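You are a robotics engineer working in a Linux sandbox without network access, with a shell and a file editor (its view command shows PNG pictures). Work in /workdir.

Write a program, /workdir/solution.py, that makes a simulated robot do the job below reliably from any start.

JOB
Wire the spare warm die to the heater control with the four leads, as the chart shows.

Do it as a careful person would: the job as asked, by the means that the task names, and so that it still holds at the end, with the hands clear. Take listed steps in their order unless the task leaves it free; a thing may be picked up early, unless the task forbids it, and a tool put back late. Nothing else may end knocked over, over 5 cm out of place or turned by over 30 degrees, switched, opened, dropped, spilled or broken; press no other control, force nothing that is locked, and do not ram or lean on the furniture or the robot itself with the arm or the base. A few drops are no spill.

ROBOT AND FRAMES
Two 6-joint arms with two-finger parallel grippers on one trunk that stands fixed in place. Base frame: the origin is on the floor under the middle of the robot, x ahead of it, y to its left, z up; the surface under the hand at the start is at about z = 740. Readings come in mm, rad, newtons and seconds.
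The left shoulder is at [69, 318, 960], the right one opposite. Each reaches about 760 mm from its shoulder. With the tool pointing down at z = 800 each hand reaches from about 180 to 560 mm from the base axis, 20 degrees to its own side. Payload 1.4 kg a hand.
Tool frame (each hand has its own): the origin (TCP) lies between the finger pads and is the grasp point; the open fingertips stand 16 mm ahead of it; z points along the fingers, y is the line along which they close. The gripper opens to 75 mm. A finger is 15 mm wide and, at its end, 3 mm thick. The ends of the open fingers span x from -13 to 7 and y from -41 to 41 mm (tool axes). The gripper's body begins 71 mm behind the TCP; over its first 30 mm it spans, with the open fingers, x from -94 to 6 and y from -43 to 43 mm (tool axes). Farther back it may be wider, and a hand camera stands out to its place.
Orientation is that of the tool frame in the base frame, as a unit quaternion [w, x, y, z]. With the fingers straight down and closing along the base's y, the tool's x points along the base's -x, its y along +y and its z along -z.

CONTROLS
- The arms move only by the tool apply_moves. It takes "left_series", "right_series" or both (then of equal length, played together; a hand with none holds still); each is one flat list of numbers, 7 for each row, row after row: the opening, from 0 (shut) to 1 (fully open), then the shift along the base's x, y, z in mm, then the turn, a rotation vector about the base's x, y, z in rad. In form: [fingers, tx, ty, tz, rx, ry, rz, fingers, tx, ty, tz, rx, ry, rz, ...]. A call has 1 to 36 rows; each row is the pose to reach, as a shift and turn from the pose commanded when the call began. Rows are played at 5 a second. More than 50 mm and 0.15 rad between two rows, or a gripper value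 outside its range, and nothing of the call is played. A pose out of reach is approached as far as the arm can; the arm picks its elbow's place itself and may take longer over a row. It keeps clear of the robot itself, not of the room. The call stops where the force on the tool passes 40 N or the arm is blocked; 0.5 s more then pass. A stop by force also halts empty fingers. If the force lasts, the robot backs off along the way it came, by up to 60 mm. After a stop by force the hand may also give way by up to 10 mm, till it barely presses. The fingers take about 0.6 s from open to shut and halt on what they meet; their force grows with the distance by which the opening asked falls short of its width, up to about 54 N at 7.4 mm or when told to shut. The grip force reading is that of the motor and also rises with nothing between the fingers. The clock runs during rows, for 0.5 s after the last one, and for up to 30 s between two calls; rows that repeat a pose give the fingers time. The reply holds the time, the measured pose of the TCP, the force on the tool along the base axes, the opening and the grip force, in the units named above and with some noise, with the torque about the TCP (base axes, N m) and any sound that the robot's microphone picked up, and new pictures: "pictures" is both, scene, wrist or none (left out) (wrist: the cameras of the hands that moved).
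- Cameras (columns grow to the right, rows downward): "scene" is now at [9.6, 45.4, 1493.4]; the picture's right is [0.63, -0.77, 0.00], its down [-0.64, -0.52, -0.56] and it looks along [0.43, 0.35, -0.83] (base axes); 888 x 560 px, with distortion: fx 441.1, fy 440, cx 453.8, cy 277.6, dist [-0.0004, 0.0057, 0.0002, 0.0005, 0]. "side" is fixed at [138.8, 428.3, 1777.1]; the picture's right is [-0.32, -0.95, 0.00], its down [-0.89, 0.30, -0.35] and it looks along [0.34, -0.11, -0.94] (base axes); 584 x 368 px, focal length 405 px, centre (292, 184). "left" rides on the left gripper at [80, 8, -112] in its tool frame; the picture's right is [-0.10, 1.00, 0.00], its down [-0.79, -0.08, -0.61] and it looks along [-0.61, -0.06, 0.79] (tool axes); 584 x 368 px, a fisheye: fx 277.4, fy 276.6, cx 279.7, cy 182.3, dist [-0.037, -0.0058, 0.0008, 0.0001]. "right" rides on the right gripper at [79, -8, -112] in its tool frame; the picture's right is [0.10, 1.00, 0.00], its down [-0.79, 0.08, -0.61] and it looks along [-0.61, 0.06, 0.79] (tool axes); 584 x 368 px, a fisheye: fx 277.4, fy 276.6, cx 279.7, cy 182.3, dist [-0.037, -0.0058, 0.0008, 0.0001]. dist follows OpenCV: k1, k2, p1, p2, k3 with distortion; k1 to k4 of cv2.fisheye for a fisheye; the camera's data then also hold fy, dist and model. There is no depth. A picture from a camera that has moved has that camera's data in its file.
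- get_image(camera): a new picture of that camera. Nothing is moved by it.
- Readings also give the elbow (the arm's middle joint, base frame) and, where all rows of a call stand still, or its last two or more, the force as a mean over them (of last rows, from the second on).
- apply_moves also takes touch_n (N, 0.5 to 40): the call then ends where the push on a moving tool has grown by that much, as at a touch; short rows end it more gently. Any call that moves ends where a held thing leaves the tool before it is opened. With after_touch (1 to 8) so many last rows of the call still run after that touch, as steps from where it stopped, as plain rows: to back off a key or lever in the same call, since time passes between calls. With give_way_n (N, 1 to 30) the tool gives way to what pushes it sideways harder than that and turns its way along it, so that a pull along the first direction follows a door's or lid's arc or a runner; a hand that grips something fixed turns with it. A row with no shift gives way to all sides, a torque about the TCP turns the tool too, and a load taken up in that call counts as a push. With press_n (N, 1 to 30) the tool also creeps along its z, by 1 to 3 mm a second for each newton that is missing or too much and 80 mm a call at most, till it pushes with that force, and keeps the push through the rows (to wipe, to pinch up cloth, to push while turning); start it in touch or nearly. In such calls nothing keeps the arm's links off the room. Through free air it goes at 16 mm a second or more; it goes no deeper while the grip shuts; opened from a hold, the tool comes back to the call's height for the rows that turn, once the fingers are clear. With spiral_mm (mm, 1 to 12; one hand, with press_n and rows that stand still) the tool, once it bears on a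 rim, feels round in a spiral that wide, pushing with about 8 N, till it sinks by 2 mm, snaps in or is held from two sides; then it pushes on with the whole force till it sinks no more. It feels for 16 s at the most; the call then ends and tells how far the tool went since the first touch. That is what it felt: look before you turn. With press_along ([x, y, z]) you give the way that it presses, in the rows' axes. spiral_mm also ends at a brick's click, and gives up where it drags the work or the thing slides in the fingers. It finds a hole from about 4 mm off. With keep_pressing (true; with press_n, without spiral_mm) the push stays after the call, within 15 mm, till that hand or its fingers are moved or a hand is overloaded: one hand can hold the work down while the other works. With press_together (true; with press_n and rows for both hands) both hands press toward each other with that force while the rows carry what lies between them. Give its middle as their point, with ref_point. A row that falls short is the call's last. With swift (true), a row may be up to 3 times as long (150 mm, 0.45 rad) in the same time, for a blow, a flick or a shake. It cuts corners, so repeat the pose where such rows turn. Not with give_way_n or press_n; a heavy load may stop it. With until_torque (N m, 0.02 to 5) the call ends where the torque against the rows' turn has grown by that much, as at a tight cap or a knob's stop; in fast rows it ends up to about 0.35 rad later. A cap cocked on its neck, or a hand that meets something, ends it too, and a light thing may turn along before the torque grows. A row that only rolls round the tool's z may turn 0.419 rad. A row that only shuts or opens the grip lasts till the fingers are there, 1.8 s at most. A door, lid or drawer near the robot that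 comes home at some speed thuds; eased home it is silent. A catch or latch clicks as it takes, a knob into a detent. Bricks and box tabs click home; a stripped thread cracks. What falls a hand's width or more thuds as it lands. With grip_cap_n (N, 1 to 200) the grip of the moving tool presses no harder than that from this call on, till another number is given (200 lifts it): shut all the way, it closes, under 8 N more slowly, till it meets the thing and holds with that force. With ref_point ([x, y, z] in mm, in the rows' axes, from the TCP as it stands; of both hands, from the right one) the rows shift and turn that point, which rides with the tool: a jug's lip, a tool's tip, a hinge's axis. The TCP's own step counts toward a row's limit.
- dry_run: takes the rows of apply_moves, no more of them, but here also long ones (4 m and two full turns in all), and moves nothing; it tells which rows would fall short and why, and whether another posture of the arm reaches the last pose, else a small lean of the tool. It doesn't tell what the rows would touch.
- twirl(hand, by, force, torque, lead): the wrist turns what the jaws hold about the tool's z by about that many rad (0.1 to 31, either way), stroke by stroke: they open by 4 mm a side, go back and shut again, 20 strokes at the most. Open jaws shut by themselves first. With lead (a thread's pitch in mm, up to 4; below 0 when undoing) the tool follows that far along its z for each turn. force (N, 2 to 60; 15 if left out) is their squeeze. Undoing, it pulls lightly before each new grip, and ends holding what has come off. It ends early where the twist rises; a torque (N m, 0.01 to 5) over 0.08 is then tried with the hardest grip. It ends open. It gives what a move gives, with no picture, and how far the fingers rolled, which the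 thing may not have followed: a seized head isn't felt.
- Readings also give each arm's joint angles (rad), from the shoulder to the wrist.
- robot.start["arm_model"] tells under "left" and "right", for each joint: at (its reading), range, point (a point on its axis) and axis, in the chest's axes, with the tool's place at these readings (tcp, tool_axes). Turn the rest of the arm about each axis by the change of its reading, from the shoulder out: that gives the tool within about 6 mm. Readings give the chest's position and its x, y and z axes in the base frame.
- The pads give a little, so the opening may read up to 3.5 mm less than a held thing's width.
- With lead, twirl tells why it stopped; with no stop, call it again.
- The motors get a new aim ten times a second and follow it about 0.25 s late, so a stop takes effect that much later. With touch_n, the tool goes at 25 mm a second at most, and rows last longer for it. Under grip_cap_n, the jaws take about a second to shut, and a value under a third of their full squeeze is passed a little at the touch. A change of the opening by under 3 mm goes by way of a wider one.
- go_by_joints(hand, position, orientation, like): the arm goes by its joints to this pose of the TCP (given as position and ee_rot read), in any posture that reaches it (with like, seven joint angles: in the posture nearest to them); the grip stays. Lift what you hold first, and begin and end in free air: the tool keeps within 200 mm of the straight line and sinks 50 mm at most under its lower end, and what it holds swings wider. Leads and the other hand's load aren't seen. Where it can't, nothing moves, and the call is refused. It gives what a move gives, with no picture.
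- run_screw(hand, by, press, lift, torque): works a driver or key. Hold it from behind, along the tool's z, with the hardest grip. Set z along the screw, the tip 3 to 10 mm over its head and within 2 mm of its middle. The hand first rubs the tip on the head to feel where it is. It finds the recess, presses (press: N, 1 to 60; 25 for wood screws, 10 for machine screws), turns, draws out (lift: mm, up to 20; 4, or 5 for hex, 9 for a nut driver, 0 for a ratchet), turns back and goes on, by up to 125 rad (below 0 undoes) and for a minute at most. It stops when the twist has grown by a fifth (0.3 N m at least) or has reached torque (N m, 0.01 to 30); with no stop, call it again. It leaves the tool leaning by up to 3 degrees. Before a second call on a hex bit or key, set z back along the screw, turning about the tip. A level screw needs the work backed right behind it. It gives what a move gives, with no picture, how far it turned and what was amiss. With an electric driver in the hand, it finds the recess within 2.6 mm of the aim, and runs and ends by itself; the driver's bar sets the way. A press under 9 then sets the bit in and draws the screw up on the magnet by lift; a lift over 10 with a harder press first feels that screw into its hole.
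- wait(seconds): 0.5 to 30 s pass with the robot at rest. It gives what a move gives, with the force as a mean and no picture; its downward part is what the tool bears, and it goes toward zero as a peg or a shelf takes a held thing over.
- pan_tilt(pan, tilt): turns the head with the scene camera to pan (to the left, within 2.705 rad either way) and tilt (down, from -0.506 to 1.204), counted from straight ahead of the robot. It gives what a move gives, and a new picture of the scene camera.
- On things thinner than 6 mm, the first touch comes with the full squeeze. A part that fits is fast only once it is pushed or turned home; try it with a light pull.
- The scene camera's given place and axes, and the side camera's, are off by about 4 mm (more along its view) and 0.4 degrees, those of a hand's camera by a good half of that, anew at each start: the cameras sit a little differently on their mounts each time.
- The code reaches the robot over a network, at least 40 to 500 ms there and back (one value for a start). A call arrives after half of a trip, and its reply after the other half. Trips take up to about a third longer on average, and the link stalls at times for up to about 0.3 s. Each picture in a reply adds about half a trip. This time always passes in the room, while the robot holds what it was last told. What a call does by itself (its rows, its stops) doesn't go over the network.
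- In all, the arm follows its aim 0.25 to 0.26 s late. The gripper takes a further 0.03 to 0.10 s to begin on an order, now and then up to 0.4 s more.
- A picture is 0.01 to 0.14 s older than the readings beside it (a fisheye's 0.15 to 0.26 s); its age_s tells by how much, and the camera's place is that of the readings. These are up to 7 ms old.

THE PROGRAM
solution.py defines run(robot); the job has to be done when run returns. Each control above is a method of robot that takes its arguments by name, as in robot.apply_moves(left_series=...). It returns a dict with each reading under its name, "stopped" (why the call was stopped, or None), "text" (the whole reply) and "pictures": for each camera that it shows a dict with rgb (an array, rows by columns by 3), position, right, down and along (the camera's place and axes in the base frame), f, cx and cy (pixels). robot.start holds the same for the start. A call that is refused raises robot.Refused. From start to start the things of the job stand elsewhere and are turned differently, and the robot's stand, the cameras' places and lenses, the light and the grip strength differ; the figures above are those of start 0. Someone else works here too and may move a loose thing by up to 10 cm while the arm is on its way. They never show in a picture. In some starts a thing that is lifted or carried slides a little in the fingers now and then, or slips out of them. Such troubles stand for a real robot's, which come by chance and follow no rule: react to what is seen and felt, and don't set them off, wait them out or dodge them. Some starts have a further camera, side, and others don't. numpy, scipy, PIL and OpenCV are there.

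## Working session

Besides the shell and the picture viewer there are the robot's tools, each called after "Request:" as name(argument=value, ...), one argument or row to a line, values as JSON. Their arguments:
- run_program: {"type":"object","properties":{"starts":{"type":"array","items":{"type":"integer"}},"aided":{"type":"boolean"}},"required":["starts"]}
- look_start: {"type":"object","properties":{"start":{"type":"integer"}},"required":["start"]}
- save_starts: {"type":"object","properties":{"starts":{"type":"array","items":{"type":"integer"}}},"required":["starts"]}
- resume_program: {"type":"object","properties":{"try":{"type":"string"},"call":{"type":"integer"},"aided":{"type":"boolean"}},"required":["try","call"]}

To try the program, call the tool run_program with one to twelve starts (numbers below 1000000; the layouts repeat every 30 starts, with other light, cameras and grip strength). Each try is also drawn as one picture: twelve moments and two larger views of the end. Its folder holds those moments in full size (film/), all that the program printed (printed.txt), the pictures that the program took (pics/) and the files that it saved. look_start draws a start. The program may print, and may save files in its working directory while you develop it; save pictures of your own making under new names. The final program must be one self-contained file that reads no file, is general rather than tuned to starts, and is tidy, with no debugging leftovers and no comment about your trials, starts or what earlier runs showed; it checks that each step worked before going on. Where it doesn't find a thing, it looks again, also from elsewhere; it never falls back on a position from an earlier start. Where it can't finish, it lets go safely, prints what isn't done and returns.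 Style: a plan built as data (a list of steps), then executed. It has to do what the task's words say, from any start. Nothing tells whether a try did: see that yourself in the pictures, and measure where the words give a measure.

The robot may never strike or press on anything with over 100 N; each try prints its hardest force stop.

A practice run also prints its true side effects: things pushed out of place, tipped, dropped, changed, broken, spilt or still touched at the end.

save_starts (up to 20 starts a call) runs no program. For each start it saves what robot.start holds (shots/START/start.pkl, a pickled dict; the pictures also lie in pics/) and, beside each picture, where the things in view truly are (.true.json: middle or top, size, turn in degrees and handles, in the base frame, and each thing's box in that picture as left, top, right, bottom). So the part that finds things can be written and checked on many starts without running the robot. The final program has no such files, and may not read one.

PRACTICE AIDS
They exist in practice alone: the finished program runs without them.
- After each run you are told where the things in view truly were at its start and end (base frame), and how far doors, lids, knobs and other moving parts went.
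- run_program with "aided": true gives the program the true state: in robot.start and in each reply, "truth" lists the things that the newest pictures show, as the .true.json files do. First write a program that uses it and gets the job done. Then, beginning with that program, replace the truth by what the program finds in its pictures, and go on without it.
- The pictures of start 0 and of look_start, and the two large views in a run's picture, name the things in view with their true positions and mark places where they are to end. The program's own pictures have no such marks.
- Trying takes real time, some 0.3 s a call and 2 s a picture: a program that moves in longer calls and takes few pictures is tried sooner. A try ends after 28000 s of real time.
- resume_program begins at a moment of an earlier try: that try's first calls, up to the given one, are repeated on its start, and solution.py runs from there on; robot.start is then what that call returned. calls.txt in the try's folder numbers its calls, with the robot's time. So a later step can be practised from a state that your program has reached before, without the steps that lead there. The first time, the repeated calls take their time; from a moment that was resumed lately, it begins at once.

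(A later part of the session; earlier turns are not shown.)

View /workdir/tmp/m0.png

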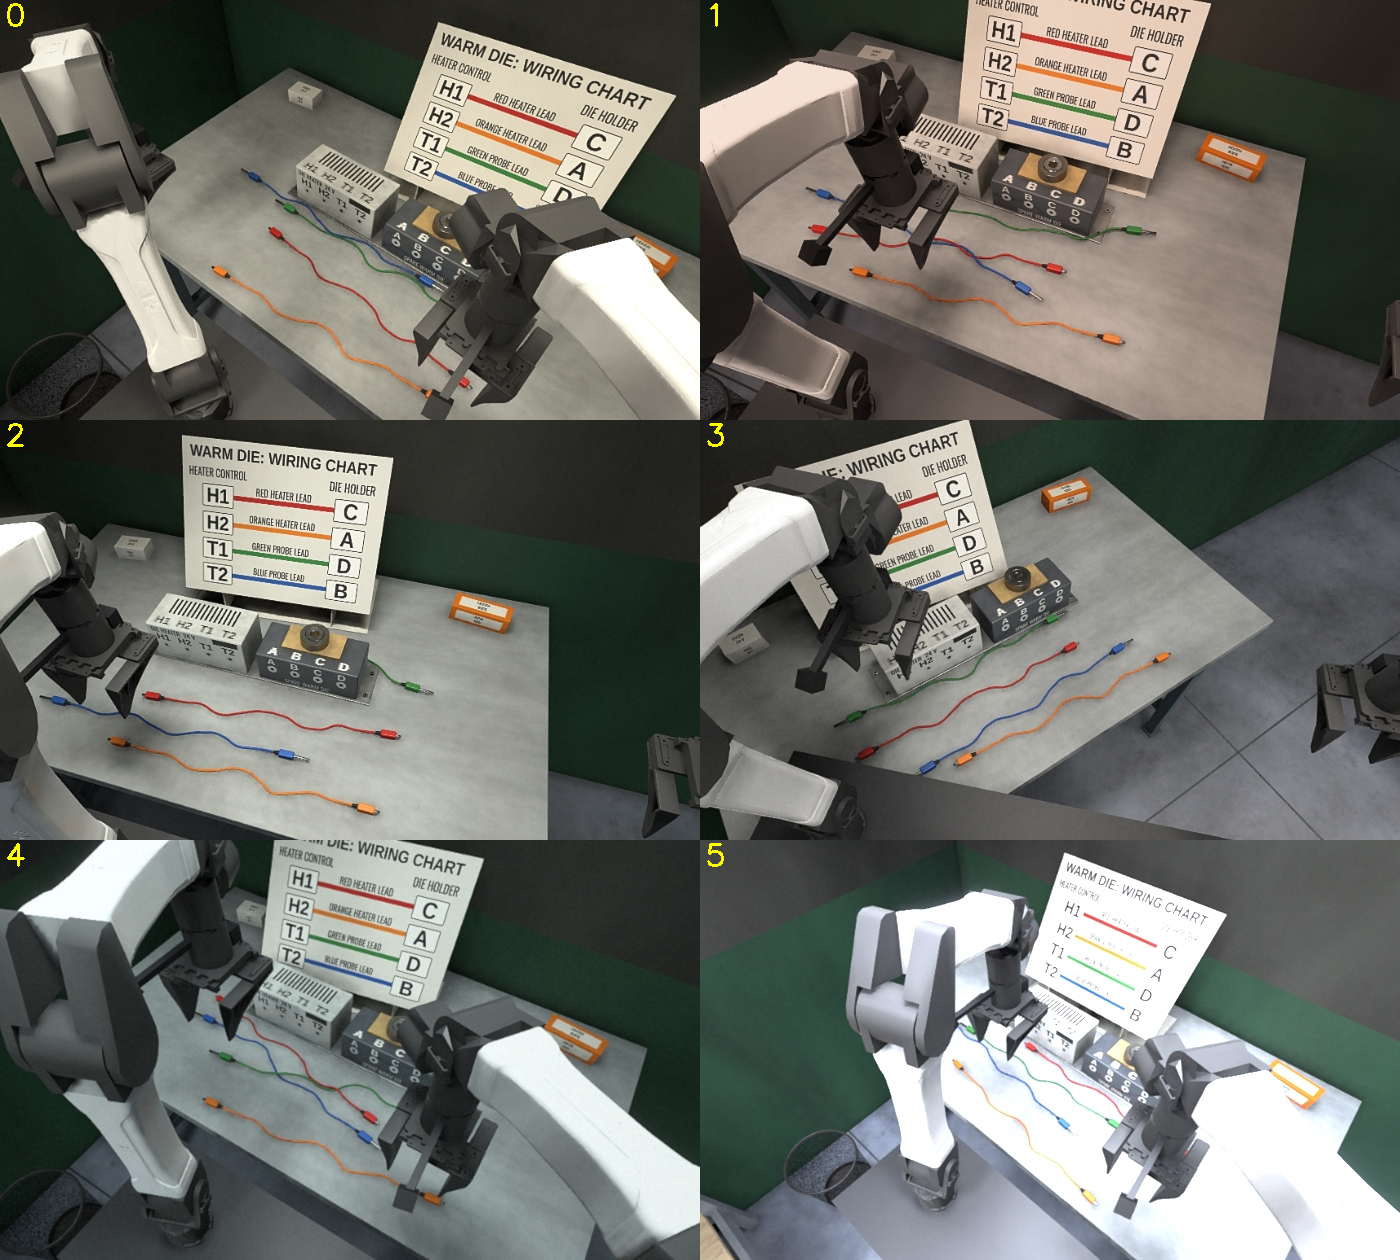

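View /workdir/tmp/m1.png

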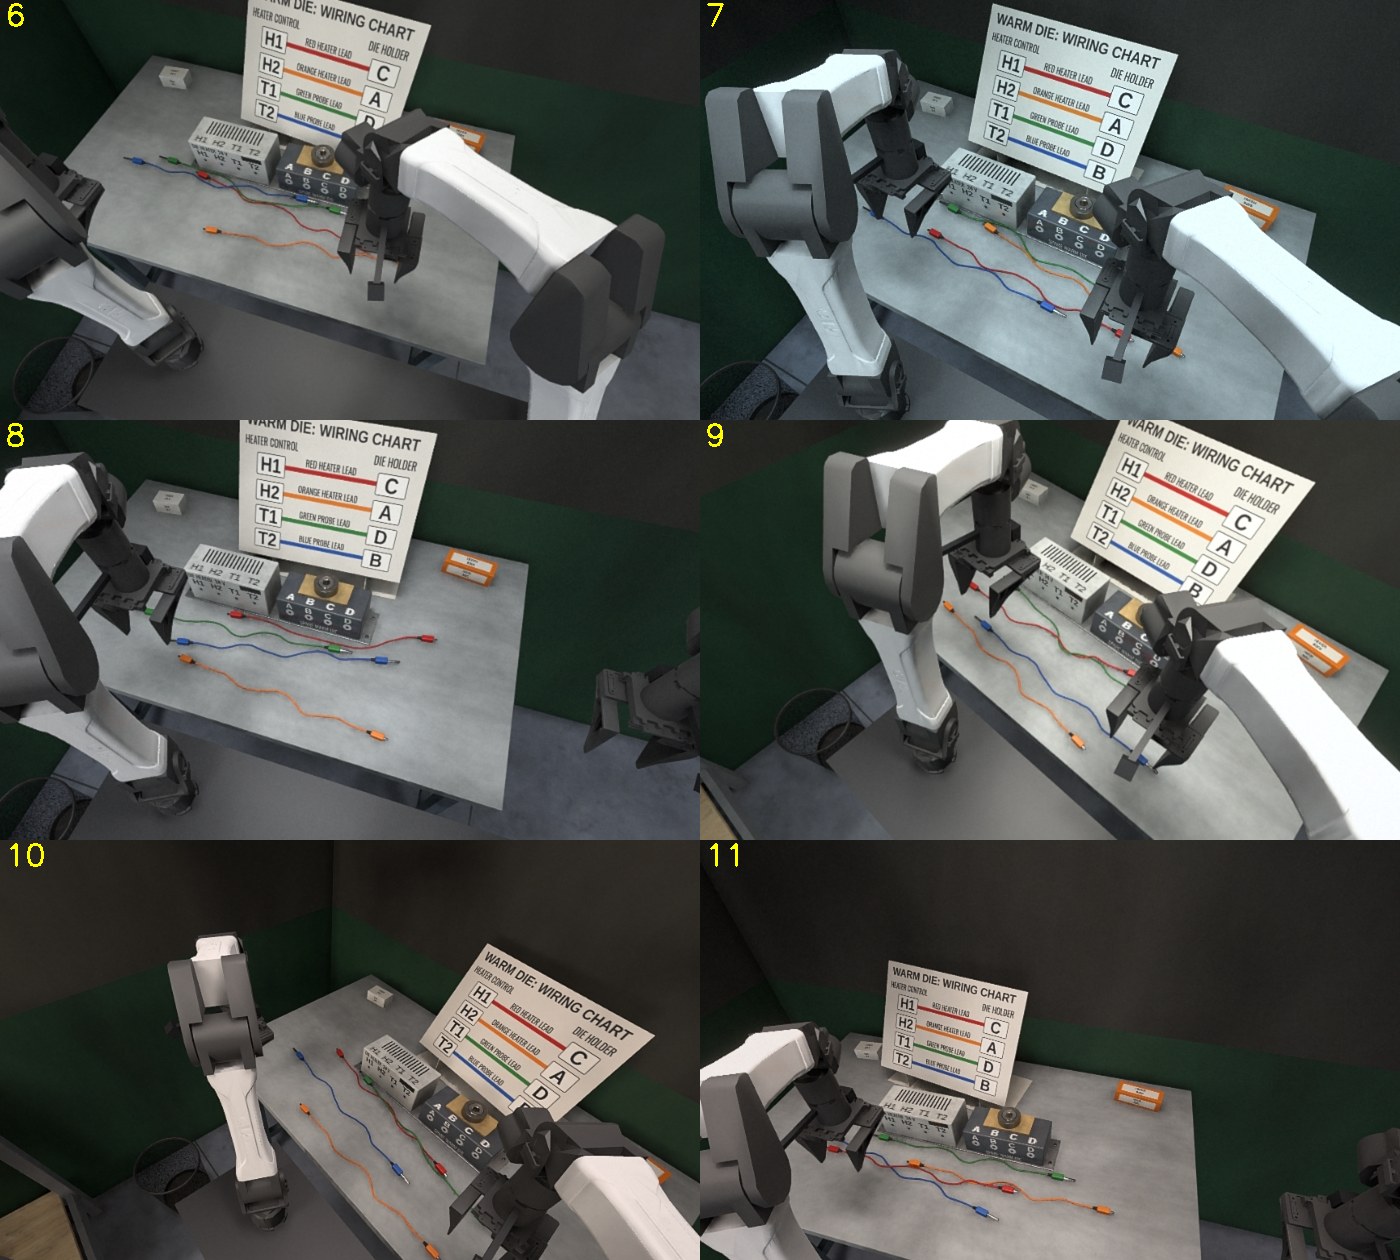

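View /workdir/tmp/m2.png

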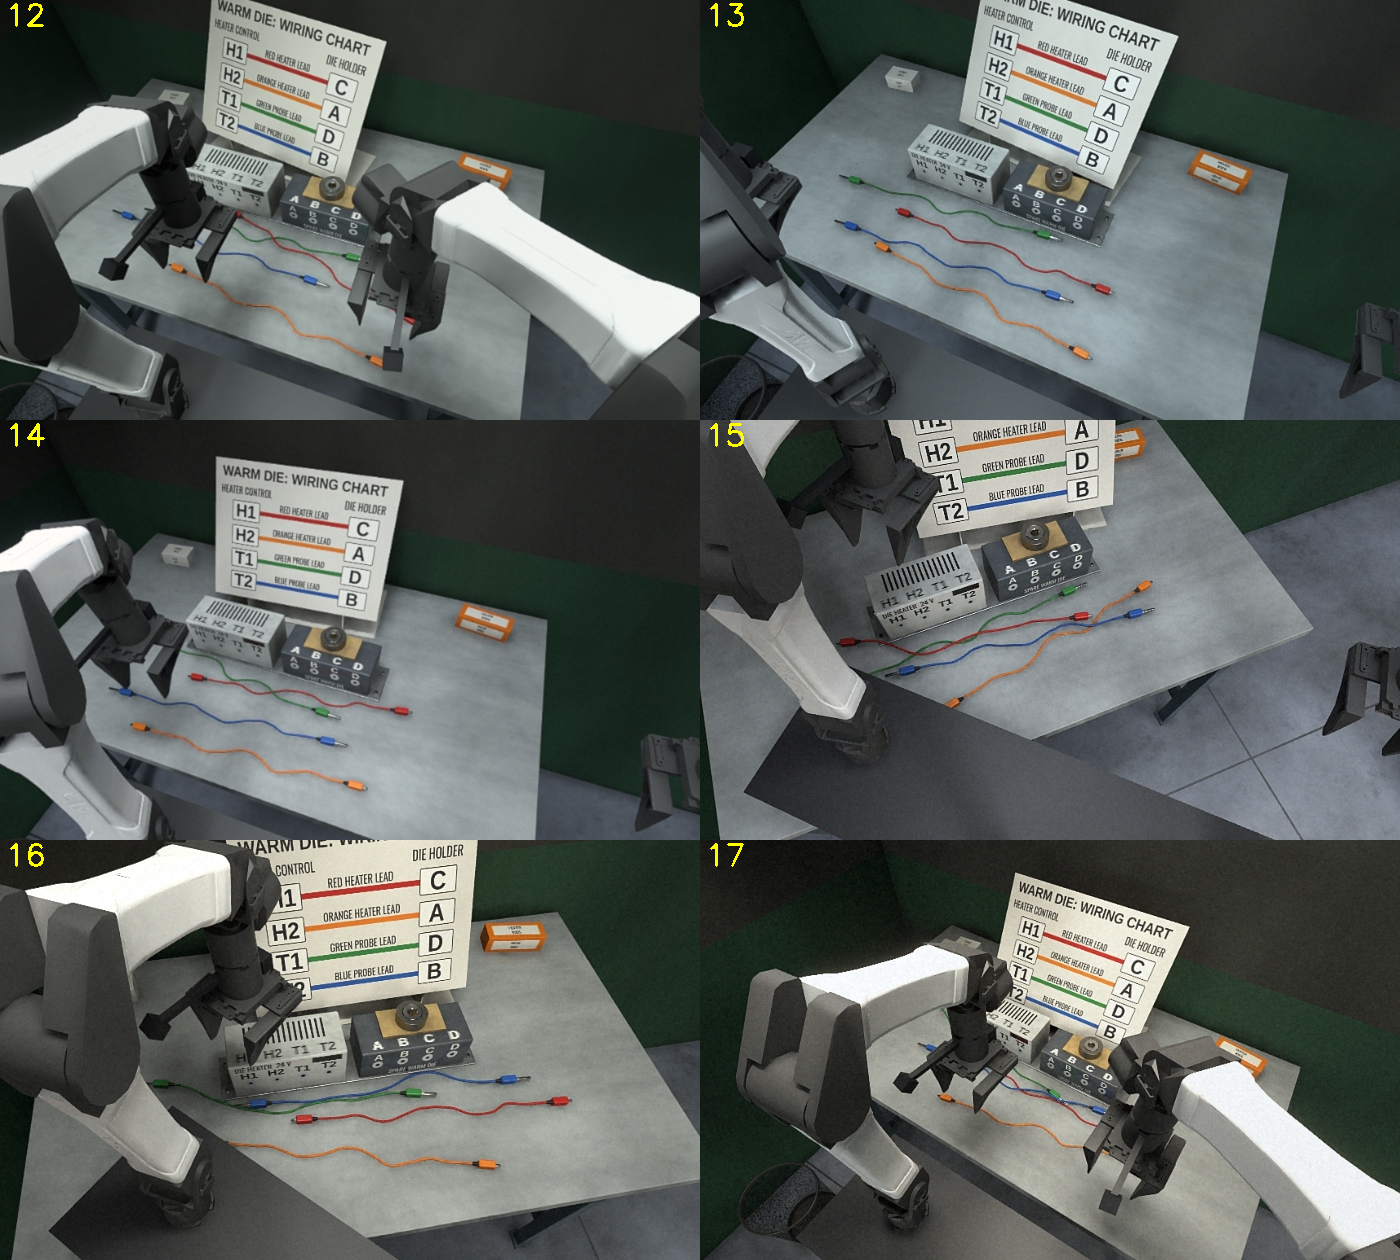

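View /workdir/tmp/m3.png

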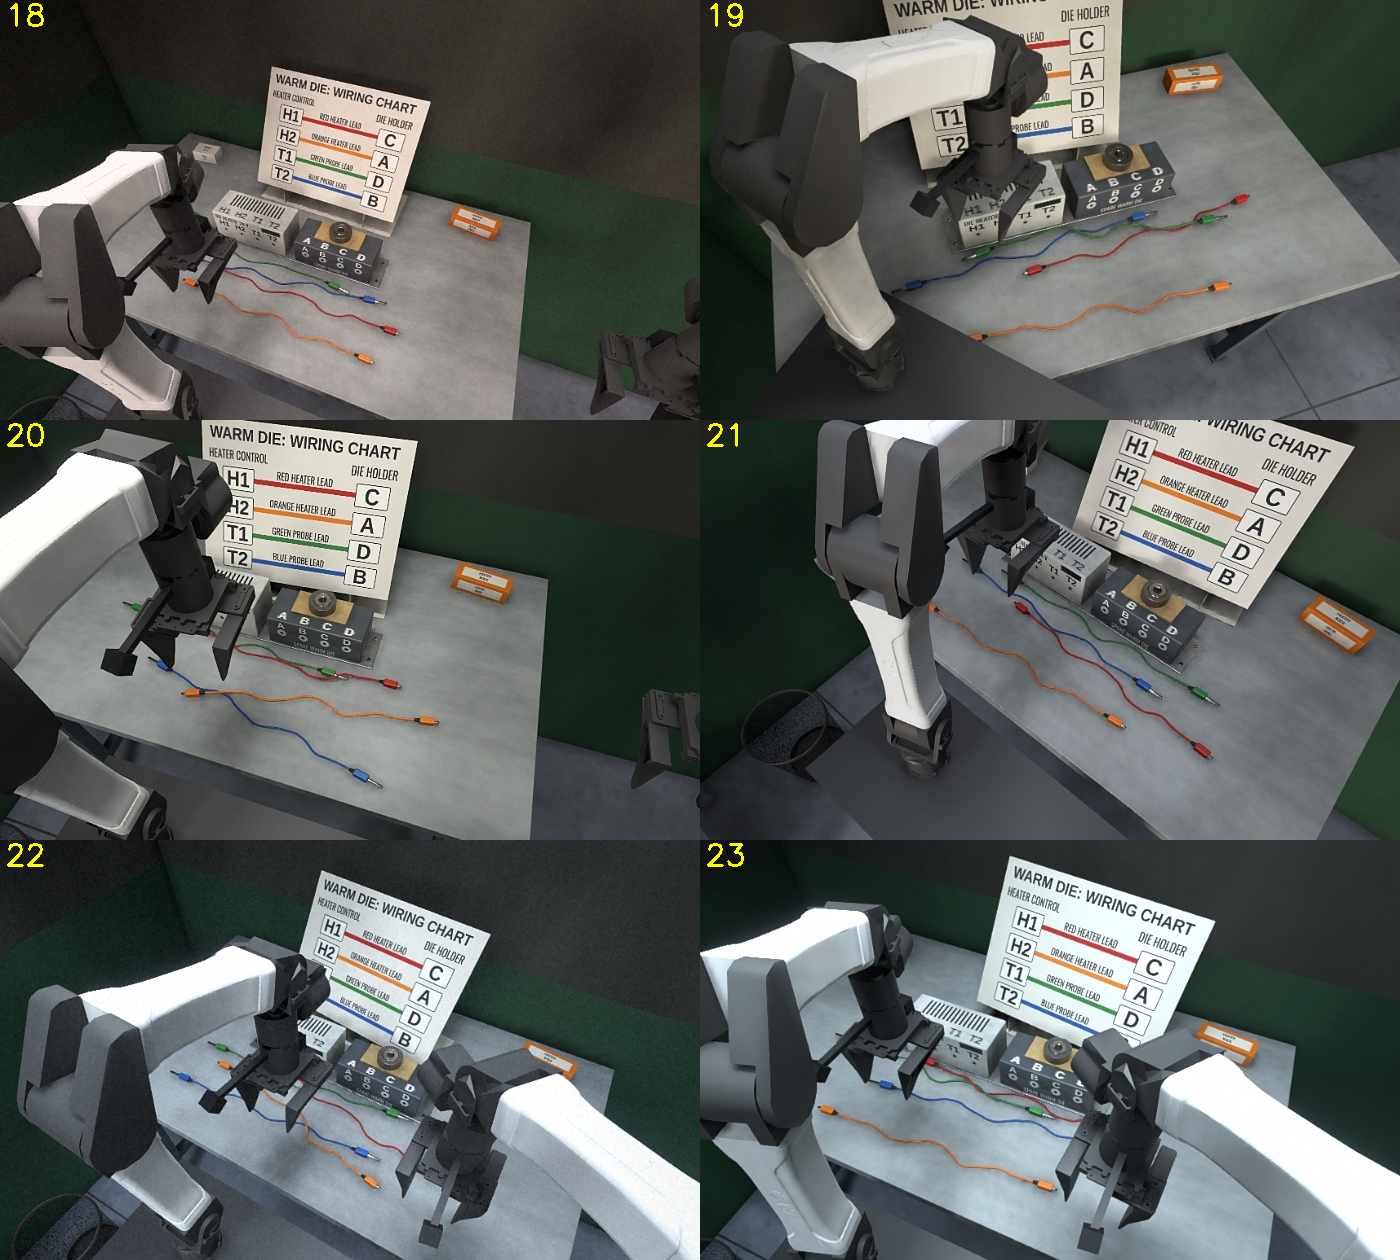

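View /workdir/tmp/m4.png

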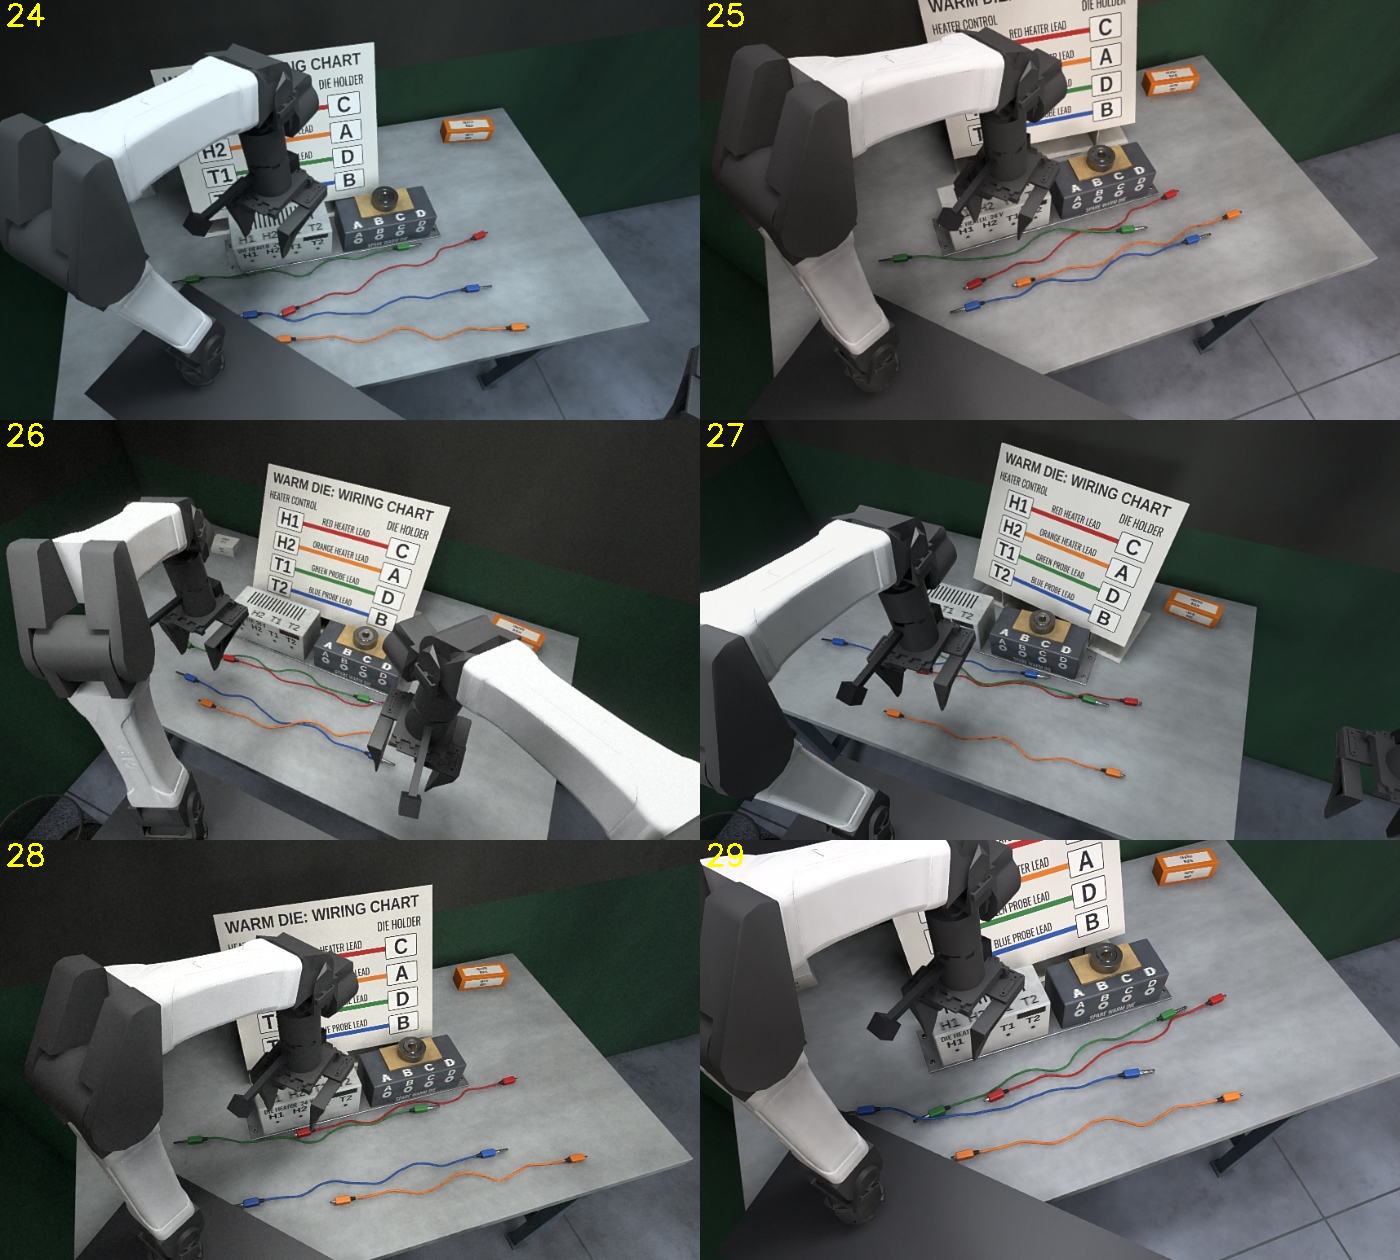

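```bash
cd /workdir; cat > tmp/lst.py <<'E'
import json,pickle,glob
for s in range(30):
    d=pickle.load(open(f'shots/{s}/start.pkl','rb'))
    th={}
    for f in glob.glob(f'shots/{s}/pics/*.true.json'):
        for t in json.load(open(f))['things']:
            th[(t['name'],tuple(t['centre']))]=t
    print(s,list(d['pictures']),d['left_position'],d['right_position'],d['head pan, tilt'], 'f',d['pictures']['scene']['f'])
    print('   ',' '.join(f"{k[0].split()[0][0]}{[int(x) for x in k[1]]}" for k in sorted(th) if 'plug' in k[0]), set(k[0] for k in th if 'plug' not in k[0] and 'lead' not in k[0]) or '')
E
python3 tmp/lst.py
```

```text
0 ['scene', 'right', 'left', 'side'] [185.0, 633.2, 953.5] [267.9, 43.4, 974.3] [0.684, 0.977] f 441.1
    b[523, 184, 747] b[523, 684, 747] g[499, 549, 747] g[502, 49, 747] o[279, 534, 747] o[325, 57, 747] r[381, 38, 747] r[426, 515, 747] 
1 ['scene', 'right', 'left', 'side'] [266.1, 325.3, 952.1] [314.2, -347.6, 948.9] [0.401, 1.063] f 449.8
    b[381, 171, 747] b[424, 662, 747] g[475, 505, 747] g[593, 19, 747] o[294, 475, 747] o[351, -1, 747] r[346, 606, 747] r[445, 142, 747] 
2 ['scene', 'right', 'left', 'side'] [287.4, 443.2, 952.2] [315.5, -348.3, 946.1] [0.279, 0.96] f 446.9
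    b[368, 691, 747] b[383, 192, 747] g[603, -7, 747] o[318, 515, 747] o[322, 36, 747] r[432, 506, 747] r[479, 28, 747] 
3 ['scene', 'right', 'left', 'side'] [275.6, 280.5, 991.9] [298.5, -399.3, 949.9] [0.204, 1.098] f 399.7
    b[200, 246, 747] b[563, -99, 747] g[274, 425, 747] g[614, 59, 747] o[238, 174, 747] o[550, -189, 747] r[212, 365, 747] r[537, 13, 747] {'wiring chart'}
4 ['scene', 'right', 'left', 'side'] [290.8, 407.9, 1027.0] [268.5, 47.9, 950.7] [0.564, 1.037] f 417.5
    b[386, 158, 747] b[468, 646, 747] g[398, 540, 747] g[485, 56, 747] o[289, 478, 747] o[341, 1, 747] r[433, 181, 747] r[533, 650, 747] 
5 ['scene', 'right', 'left', 'side'] [330.9, 410.4, 951.7] [269.5, 45.6, 950.3] [0.726, 1.04] f 349.9
    b[384, 239, 747] b[443, 735, 747] g[450, 647, 747] g[465, 148, 747] o[278, 96, 747] o[338, 572, 747] r[510, -11, 747] r[515, 468, 747] 
6 ['scene', 'right', 'left', 'side'] [158.7, 543.8, 975.2] [271.4, 19.0, 952.1] [0.311, 1.138] f 341.5
    b[506, 735, 747] b[526, 236, 747] g[517, 143, 747] g[539, 642, 747] o[364, 428, 747] o[424, -47, 747] r[434, 56, 747] r[517, 528, 747] 
7 ['scene', 'right', 'left', 'side'] [313.0, 454.8, 952.2] [270.7, 36.0, 951.0] [0.504, 1.007] f 405.0
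    b[390, 177, 747] b[421, 676, 747] g[478, 23, 747] g[525, 521, 747] o[424, -71, 747] o[515, 400, 747] r[405, 26, 747] r[440, 504, 747] 
8 ['scene', 'right', 'left', 'side'] [280.4, 429.8, 975.2] [315.2, -346.8, 948.7] [0.314, 1.1] f 368.5
    b[401, 522, 747] b[502, 32, 747] g[458, 646, 747] g[498, 147, 747] o[314, 4, 747] o[360, 481, 747] r[518, 423, 747] r[596, -50, 747] 
9 ['scene', 'right', 'left', 'side'] [288.8, 424.7, 982.0] [268.2, 52.1, 950.5] [0.754, 1.091] f 372.6
    b[352, 24, 747] b[376, 523, 747] g[475, 80, 747] g[523, 567, 747] o[293, 152, 747] o[353, 628, 747] r[446, 633, 747] r[511, 163, 748] 
10 ['scene', 'right', 'left', 'side'] [187.0, 629.8, 952.0] [271.0, 31.4, 951.0] [0.901, 0.948] f 334.6
    b[381, 230, 747] b[430, 727, 747] g[441, 24, 747] g[528, 515, 747] o[299, 56, 747] o[313, 535, 747] r[468, 174, 747] r[537, 647, 747] 
11 ['scene', 'right', 'left', 'side'] [316.5, 453.6, 951.7] [316.6, -348.2, 948.0] [0.269, 0.833] f 357.7
    b[379, 205, 747] b[490, 692, 747] g[519, 555, 747] g[521, 55, 747] o[459, -55, 747] o[464, 425, 747] r[449, 653, 747] r[453, 174, 747] 
12 ['scene', 'right', 'left', 'side'] [254.7, 348.6, 952.0] [272.4, 4.7, 951.0] [0.349, 1.038] f 389.4
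    b[410, 185, 747] b[431, 684, 747] g[466, 615, 747] g[499, 116, 747] o[283, 7, 747] o[340, 483, 747] r[394, -28, 747] r[525, 433, 747] 
13 ['scene', 'right', 'left', 'side'] [158.3, 540.6, 990.4] [314.7, -348.0, 944.8] [0.433, 1.051] f 404.3
    b[355, 618, 747] b[383, 119, 747] g[472, 693, 747] g[515, 195, 747] o[291, 34, 747] o[338, 511, 747] r[438, 41, 747] r[438, 521, 747] 
14 ['scene', 'right', 'left', 'side'] [290.5, 446.9, 952.2] [315.8, -347.1, 966.2] [0.34, 0.972] f 395.6
    b[365, 644, 747] b[402, 145, 747] g[464, 181, 747] g[532, 673, 747] o[298, 549, 747] o[326, 71, 747] r[458, 501, 747] r[526, 27, 747] 
15 ['scene', 'right', 'left', 'side'] [304.7, 374.5, 1008.1] [315.3, -349.2, 947.1] [0.394, 1.201] f 404.7
    b[220, 363, 747] b[533, -28, 747] g[158, 450, 747] g[534, 121, 747] o[197, 242, 747] o[599, -17, 747] r[236, 496, 747] r[477, 81, 747] {'wiring chart'}
16 ['scene', 'right', 'left', 'side'] [263.2, 374.6, 952.2] [315.8, -350.2, 947.6] [0.604, 1.079] f 452.1
    b[279, 382, 747] b[610, 8, 747] g[207, 562, 747] g[477, 141, 747] o[179, 389, 747] o[418, -27, 747] r[308, 285, 747] r[614, -83, 747] {'wiring chart'}
17 ['scene', 'right', 'left', 'side'] [263.8, 327.8, 951.9] [270.9, 21.7, 950.8] [0.567, 1.031] f 357.8
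    b[439, 611, 747] b[512, 116, 747] g[490, 231, 747] g[586, 722, 747] o[334, 463, 747] o[430, -7, 747] r[473, 460, 747] r[493, -19, 747] 
18 ['scene', 'right', 'left', 'side'] [256.4, 392.1, 952.1] [314.4, -348.0, 947.9] [0.38, 0.955] f 355.0
    b[440, 579, 747] b[496, 82, 747] g[499, 178, 747] g[584, 670, 747] o[342, 54, 747] o[370, 532, 747] r[432, 20, 747] r[436, 499, 747] 
19 ['scene', 'right', 'left', 'side'] [298.0, 260.9, 949.8] [299.8, -401.2, 950.2] [0.49, 1.093] f 422.3
    b[221, 396, 747] b[589, 60, 747] g[346, 317, 747] g[649, -72, 747] o[190, 232, 747] o[503, -131, 747] r[367, 201, 747] r[728, -111, 747] {'wiring chart'}
20 ['scene', 'right', 'left', 'side'] [271.9, 285.2, 1026.1] [315.6, -347.8, 969.2] [0.309, 1.038] f 420.7
    b[294, 29, 747] b[407, 516, 747] g[496, 155, 747] g[535, 653, 747] o[362, 415, 748] o[446, -56, 747] r[509, 33, 747] r[517, 513, 747] 
21 ['scene', 'right', 'left', 'side'] [324.6, 394.7, 982.7] [315.4, -347.6, 947.1] [0.702, 1.108] f 417.2
    b[463, 114, 747] b[472, 614, 747] g[508, 518, 747] g[521, 18, 747] o[322, 601, 747] o[360, 123, 747] r[416, -37, 747] r[452, 442, 747] 
22 ['scene', 'right', 'left', 'side'] [268.3, 290.8, 973.6] [272.1, 4.7, 951.0] [0.534, 0.991] f 385.9
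    b[363, 661, 747] b[400, 161, 747] g[490, 645, 747] g[527, 147, 747] o[347, 122, 747] o[445, 587, 747] r[424, 16, 747] r[519, 486, 747] 
23 ['scene', 'right', 'left', 'side'] [321.4, 401.4, 952.2] [268.3, 21.7, 951.3] [0.426, 0.983] f 431.8
    b[430, 547, 747] b[485, 50, 747] g[503, 204, 747] g[511, 701, 747] o[325, 610, 747] o[355, 131, 747] r[526, 11, 747] r[528, 488, 747] 
24 ['scene', 'right', 'left', 'side'] [256.1, 301.1, 988.5] [316.0, -349.2, 948.9] [0.564, 1.056] f 385.4
    b[197, 344, 747] b[517, -40, 747] g[196, 504, 747] g[535, 137, 747] o[197, 246, 747] o[475, -145, 747] r[254, 274, 747] r[652, 7, 747] {'wiring chart'}
25 ['scene', 'right', 'left', 'side'] [323.4, 225.8, 952.2] [379.6, -441.5, 948.5] [0.454, 1.093] f 410.5
    b[244, 262, 747] b[592, -94, 747] g[275, 449, 747] g[556, 36, 747] o[341, 188, 747] o[686, -147, 747] r[296, 275, 747] r[681, -10, 747] {'wiring chart'}
26 ['scene', 'right', 'left', 'side'] [322.6, 440.8, 950.8] [272.6, 20.3, 951.6] [0.449, 0.977] f 380.2
    b[373, 577, 747] b[377, 77, 747] g[455, 654, 747] g[504, 157, 747] o[330, 487, 747] o[431, 23, 747] r[466, 516, 747] r[546, 43, 747] {'wiring chart'}
27 ['scene', 'right', 'left', 'side'] [261.0, 297.5, 984.9] [315.8, -348.0, 947.6] [0.365, 1.012] f 396.2
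    b[440, 690, 747] b[520, 196, 747] g[495, 552, 747] g[500, 52, 747] o[314, 448, 747] o[351, -30, 747] r[439, 446, 747] r[528, -25, 747] 
28 ['scene', 'right', 'left', 'side'] [308.2, 246.0, 951.7] [299.3, -400.8, 993.8] [0.494, 0.993] f 418.9
    b[202, 297, 747] b[529, -81, 747] g[262, 475, 747] g[567, 78, 747] o[294, 140, 747] o[596, -233, 747] r[389, 278, 747] r[728, -61, 747] {'wiring chart'}
29 ['scene', 'right', 'left', 'side'] [293.1, 266.3, 952.3] [300.3, -401.1, 997.8] [0.433, 1.143] f 461.5
    b[203, 435, 747] b[481, 20, 747] g[251, 319, 747] g[637, 2, 747] o[208, 230, 747] o[503, -148, 747] r[331, 233, 747] r[705, -68, 747] {'wiring chart'}
```

```bash
cd /workdir; cat > tmp/cam.py <<'E'
import numpy as np, cv2, pickle, json
def K(p): return np.array([[p['f'],0,p['cx']],[0,p.get('fy',p['f']),p['cy']],[0,0,1.]])
def Rc(p): return np.array([p['right'],p['down'],p['along']],float)
def rays(p,uv):
    uv=np.asarray(uv,float).reshape(-1,1,2)
    if p.get('model')=='fisheye': n=cv2.fisheye.undistortPoints(uv,K(p),np.array(p['dist'],float))
    else: n=cv2.undistortPoints(uv,K(p),np.array(p.get('dist',np.zeros(5)),float))
    d=np.c_[n.reshape(-1,2),np.ones(len(uv))]@Rc(p)
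    return d/np.linalg.norm(d,axis=1)[:,None]
def onz(p,uv,z):
    d=rays(p,uv); o=np.array(p['position'])
    return o+d*((z-o[2])/d[:,2])[:,None]
def proj(p,P):
    c=(np.asarray(P,float).reshape(-1,3)-p['position'])@Rc(p).T
    if p.get('model')=='fisheye': return cv2.fisheye.projectPoints(c.reshape(-1,1,3),np.zeros(3),np.zeros(3),K(p),np.array(p['dist'],float))[0].reshape(-1,2)
    return cv2.projectPoints(c,np.zeros(3),np.zeros(3),K(p),np.array(p.get('dist',np.zeros(5)),float))[0].reshape(-1,2)
def start(s): return pickle.load(open(f'/workdir/shots/{s}/start.pkl','rb'))
def load(png):
    p=json.load(open(png[:-4]+'.json')); p={k:(np.array(v) if isinstance(v,list) else v) for k,v in p.items()}
    p['rgb']=cv2.imread(png)[:,:,::-1].copy(); return p
E
python3 - <<'E'
import cv2,numpy as np
a=cv2.imread('/workdir/shots/2/pics/000_scene.png')[150:310,250:530]
b=cv2.imread('/workdir/shots/15/pics/000_scene.png')[80:240,280:560]
cv2.imwrite('/workdir/tmp/a.png',cv2.resize(np.vstack([a,b]),None,fx=4,fy=4,interpolation=cv2.INTER_CUBIC))
E
```

```text
(no output)
```

View /workdir/tmp/a.png

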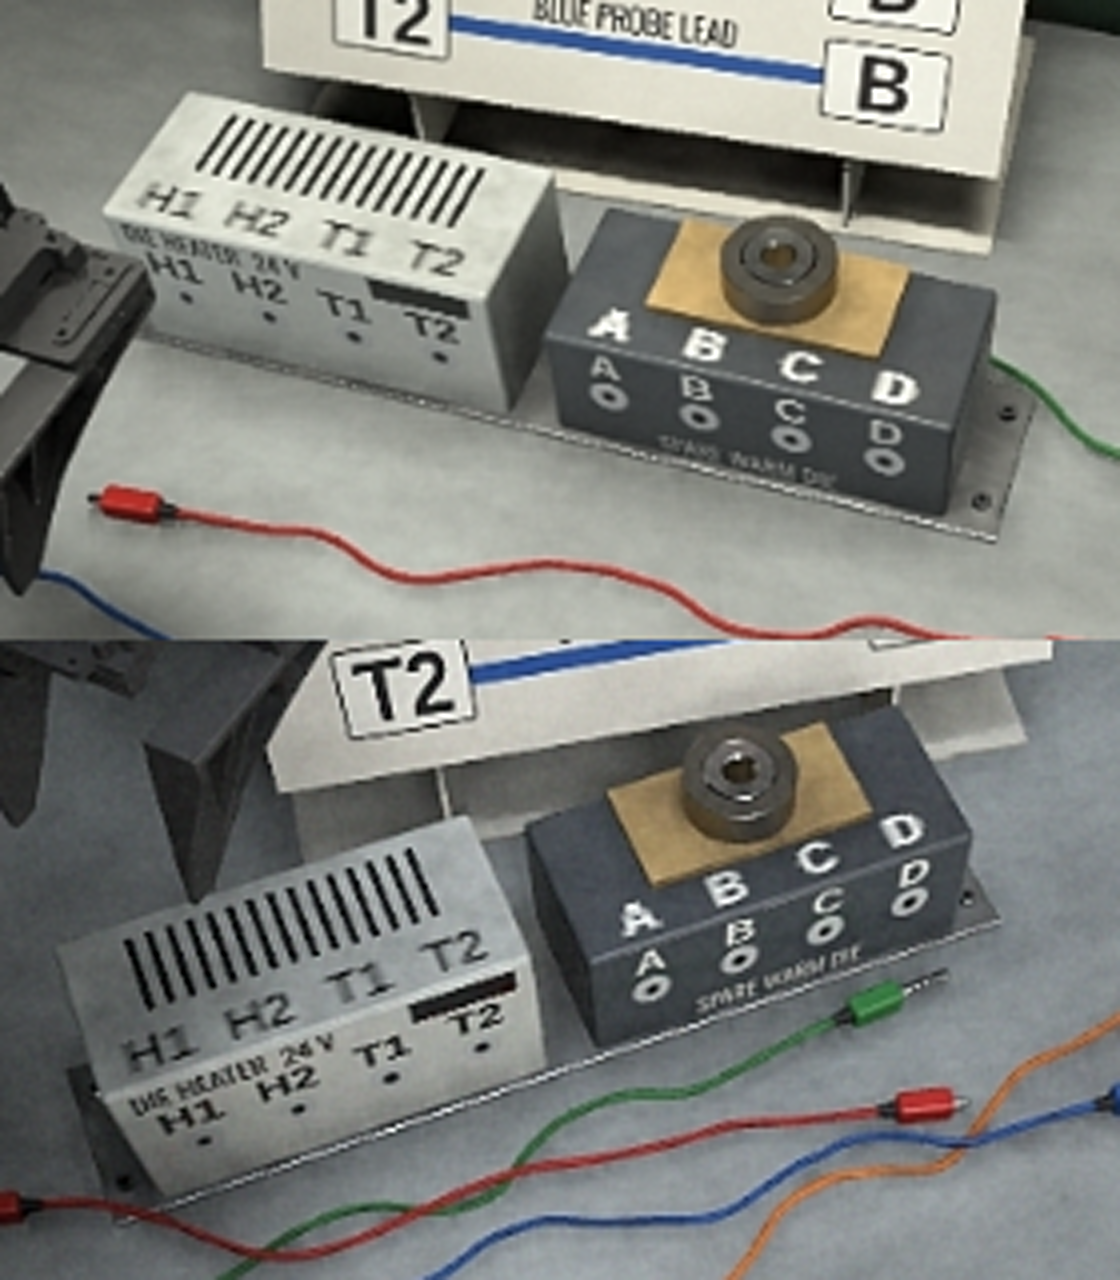

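```bash
cd /workdir/tmp; python3 - <<'E'
from cam import *
np.set_printoptions(precision=1,suppress=True)
p=start(2)['pictures']['scene']
f=lambda u,v:((u+.5)/4-.5+250,(v+.5)/4-.5+150)
B=onz(p,[f(560,428),f(945,513),f(510,410),f(997,540)],743); print(B)
e=B[1]-B[2]; e/=np.linalg.norm(e); n=np.array([-e[1],e[0],0]); print(n*100)
def onface(uv):
    d=rays(p,uv); o=p['position']; return o+d*(((B[0]-o)@n)/(d@n))[:,None]
P=onface([f(*x) for x in [(546,340),(950,428),(485,303),(104,215),(186,298),(269,317),(354,337),(440,357),(608,397),(699,417),(790,438),(885,460)]])
print(np.c_[P,(P-B[0])@e])
print(onz(p,[f(610,210),f(995,290)],P[0,2]),onz(p,[f(190,93),f(557,175)],P[2,2]))
for s in range(30):
    import glob
    for fn in glob.glob(f'../shots/{s}/pics/*scene.true.json'):
        for t in json.load(open(fn))['things']:
            if 'chart' in t['name']: print(s,t)
E
```

```text
[[545.5 311.6 743. ]
 [548.2 101.9 743. ]
 [549.6 341.6 743. ]
 [539.1  72.6 743. ]]
[100.   -0.6   0. ]
[[ 545.5  309.9  815.3    1.6]
 [ 544.3  103.1  818.8  208.4]
 [ 545.7  339.6  833.5  -28.1]
 [ 546.9  548.8  834.7 -237.3]
 [ 546.7  519.7  780.7 -208.2]
 [ 546.5  471.   781.  -159.5]
 [ 546.2  422.1  780.8 -110.6]
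 [ 545.9  373.4  780.9  -61.8]
 [ 545.3  280.7  780.2   30.9]
 [ 545.1  231.6  781.2   80. ]
 [ 544.8  183.4  781.4  128.1]
 [ 544.5  134.   781.5  177.5]]
[[639.1 309.8 815.3]
 [639.8 102.4 815.3]] [[642.9 550.5 833.5]
 [638.9 337.2 833.5]]
3 {'name': 'wiring chart', 'centre': [611.0, 403.0, 903.0], 'size': [420.0, 193.0, 325.0], 'yaw': -51.0, 'tilt': 0, 'foot_top_z': [740.0, 1065.0], 'box': [163, -2, 438, 240]}
15 {'name': 'wiring chart', 'centre': [687.0, 336.0, 903.0], 'size': [420.0, 193.0, 325.0], 'yaw': -54.0, 'tilt': 0, 'foot_top_z': [740.0, 1065.0], 'box': [315, -9, 545, 136]}
16 {'name': 'wiring chart', 'centre': [629.0, 394.0, 903.0], 'size': [420.0, 193.0, 325.0], 'yaw': -44.0, 'tilt': 0, 'foot_top_z': [740.0, 1065.0], 'box': [354, -9, 608, 186]}
19 {'name': 'wiring chart', 'centre': [645.0, 397.0, 903.0], 'size': [420.0, 193.0, 325.0], 'yaw': -51.0, 'tilt': 0, 'foot_top_z': [740.0, 1065.0], 'box': [311, -9, 553, 189]}
24 {'name': 'wiring chart', 'centre': [516.0, 469.0, 903.0], 'size': [420.0, 193.0, 325.0], 'yaw': -46.0, 'tilt': 0, 'foot_top_z': [740.0, 1065.0], 'box': [280, 42, 509, 239]}
25 {'name': 'wiring chart', 'centre': [730.0, 346.0, 903.0], 'size': [420.0, 193.0, 325.0], 'yaw': -49.0, 'tilt': 0, 'foot_top_z': [740.0, 1065.0], 'box': [346, -9, 567, 175]}
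26 {'name': 'wiring chart', 'centre': [743.0, 343.0, 903.0], 'size': [420.0, 193.0, 325.0], 'yaw': -89.0, 'tilt': 0, 'foot_top_z': [740.0, 1065.0], 'box': [383, 43, 581, 218]}
28 {'name': 'wiring chart', 'centre': [651.0, 351.0, 903.0], 'size': [420.0, 193.0, 325.0], 'yaw': -48.0, 'tilt': 0, 'foot_top_z': [740.0, 1065.0], 'box': [343, 45, 562, 234]}
29 {'name': 'wiring chart', 'centre': [644.0, 357.0, 903.0], 'size': [420.0, 193.0, 325.0], 'yaw': -42.0, 'tilt': 0, 'foot_top_z': [740.0, 1065.0], 'box': [291, -9, 555, 143]}
```

```bash
cd /workdir; mkdir -p dev; cat > dev/lib0.py <<'E'
import pickle
import numpy as np
from scipy.spatial.transform import Rotation as Rot
np.set_printoptions(precision=2, suppress=True, linewidth=160)
LOG=[]
def tool_rot(yaw, pitch):
    return (Rot.from_euler('z', yaw, degrees=True)*Rot.from_euler('y', 180-pitch, degrees=True)).as_matrix()
def q2m(q): return Rot.from_quat([q[1],q[2],q[3],q[0]]).as_matrix()
class Arm:
    def __init__(s, robot, side):
        s.r=robot; s.side=side; s.take(robot.start); s.g=s.w/75
        s.cp=s.p.copy(); s.cR=s.R.copy()
    def take(s, r):
        s.last=r; s.p=np.array(r[s.side+'_position']); s.R=q2m(r[s.side+'_ee_rot']); s.w=r[s.side+'_grip_width']; s.F=np.array(r[s.side+'_contact_force'])
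    def go(s, p=None, R=None, g=None, step=30, hold=1, rel=False, tag='', **kw):
        if g is not None: s.g=g
        p=s.cp if p is None else np.array(p,float); R=s.cR if R is None else R
        d=p-s.cp; w=Rot.from_matrix(R@s.cR.T).as_rotvec()
        n=int(max(1,np.ceil(np.linalg.norm(d)/step),np.ceil(np.linalg.norm(w)/0.12)))
        rows=[[s.g,*(d*k/n),*(w*k/n)] for k in range(1,n+1)]
        rows+= [rows[-1]]*hold
        r=s.r.apply_moves(**{s.side+'_series':[float(x) for row in rows for x in row]}, **kw)
        s.cp=p; s.cR=R; s.take(r); LOG.append((tag,s.side,p,R,r))
        print(tag,s.side,'t',r['time_s'],'cmd',p,'err',s.p-p,np.degrees(Rot.from_matrix(s.R@R.T).as_rotvec()),'F',s.F,'w',s.w,r[s.side+'_grip_force'],r['stopped'])
        return r
def dump(): pickle.dump(LOG,open('log.pkl','wb'))
E
cat > dev/e1.py <<'E'
def run(robot):
    print(robot.start.get('truth'))
    L=Arm(robot,'left'); Rr=Arm(robot,'right')
    r=robot.pan_tilt(pan=0.45,tilt=0.9); print(r['text']); LOG.append(('pt',None,None,None,r))
    r=L.go([380,440,900],tool_rot(0,20),pictures='wrist',tag='a'); print(r['text'])
    L.go([470,445,800],tool_rot(0,20),pictures='wrist',tag='b')
    L.go([470,445,800],tool_rot(0,35),pictures='wrist',tag='c')
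    L.go([470,445,800],tool_rot(0,35),g=14/75,hold=3,pictures='both',tag='d')
    L.go([470,200,800],tool_rot(0,35),g=1,pictures='wrist',tag='e')
    L.go([500,230,790],tool_rot(0,20),g=14/75,pictures='wrist',tag='f')
    L.go([383,192,800],tool_rot(-90,20),g=1,pictures='wrist',tag='g')
    L.go([383,192,770],tool_rot(-90,20),g=.5,pictures='wrist',tag='h')
    L.go([432,506,830],tool_rot(0,20),g=.5,tag='i')
    L.go([432,506,770],tool_rot(90,20),g=.5,pictures='both',tag='j')
    print(robot.dry_run(left_series=[1,300,0,100,0,0,0]))
    dump()
E
cat dev/lib0.py dev/e1.py > solution.py
```

```text
(no output)
```

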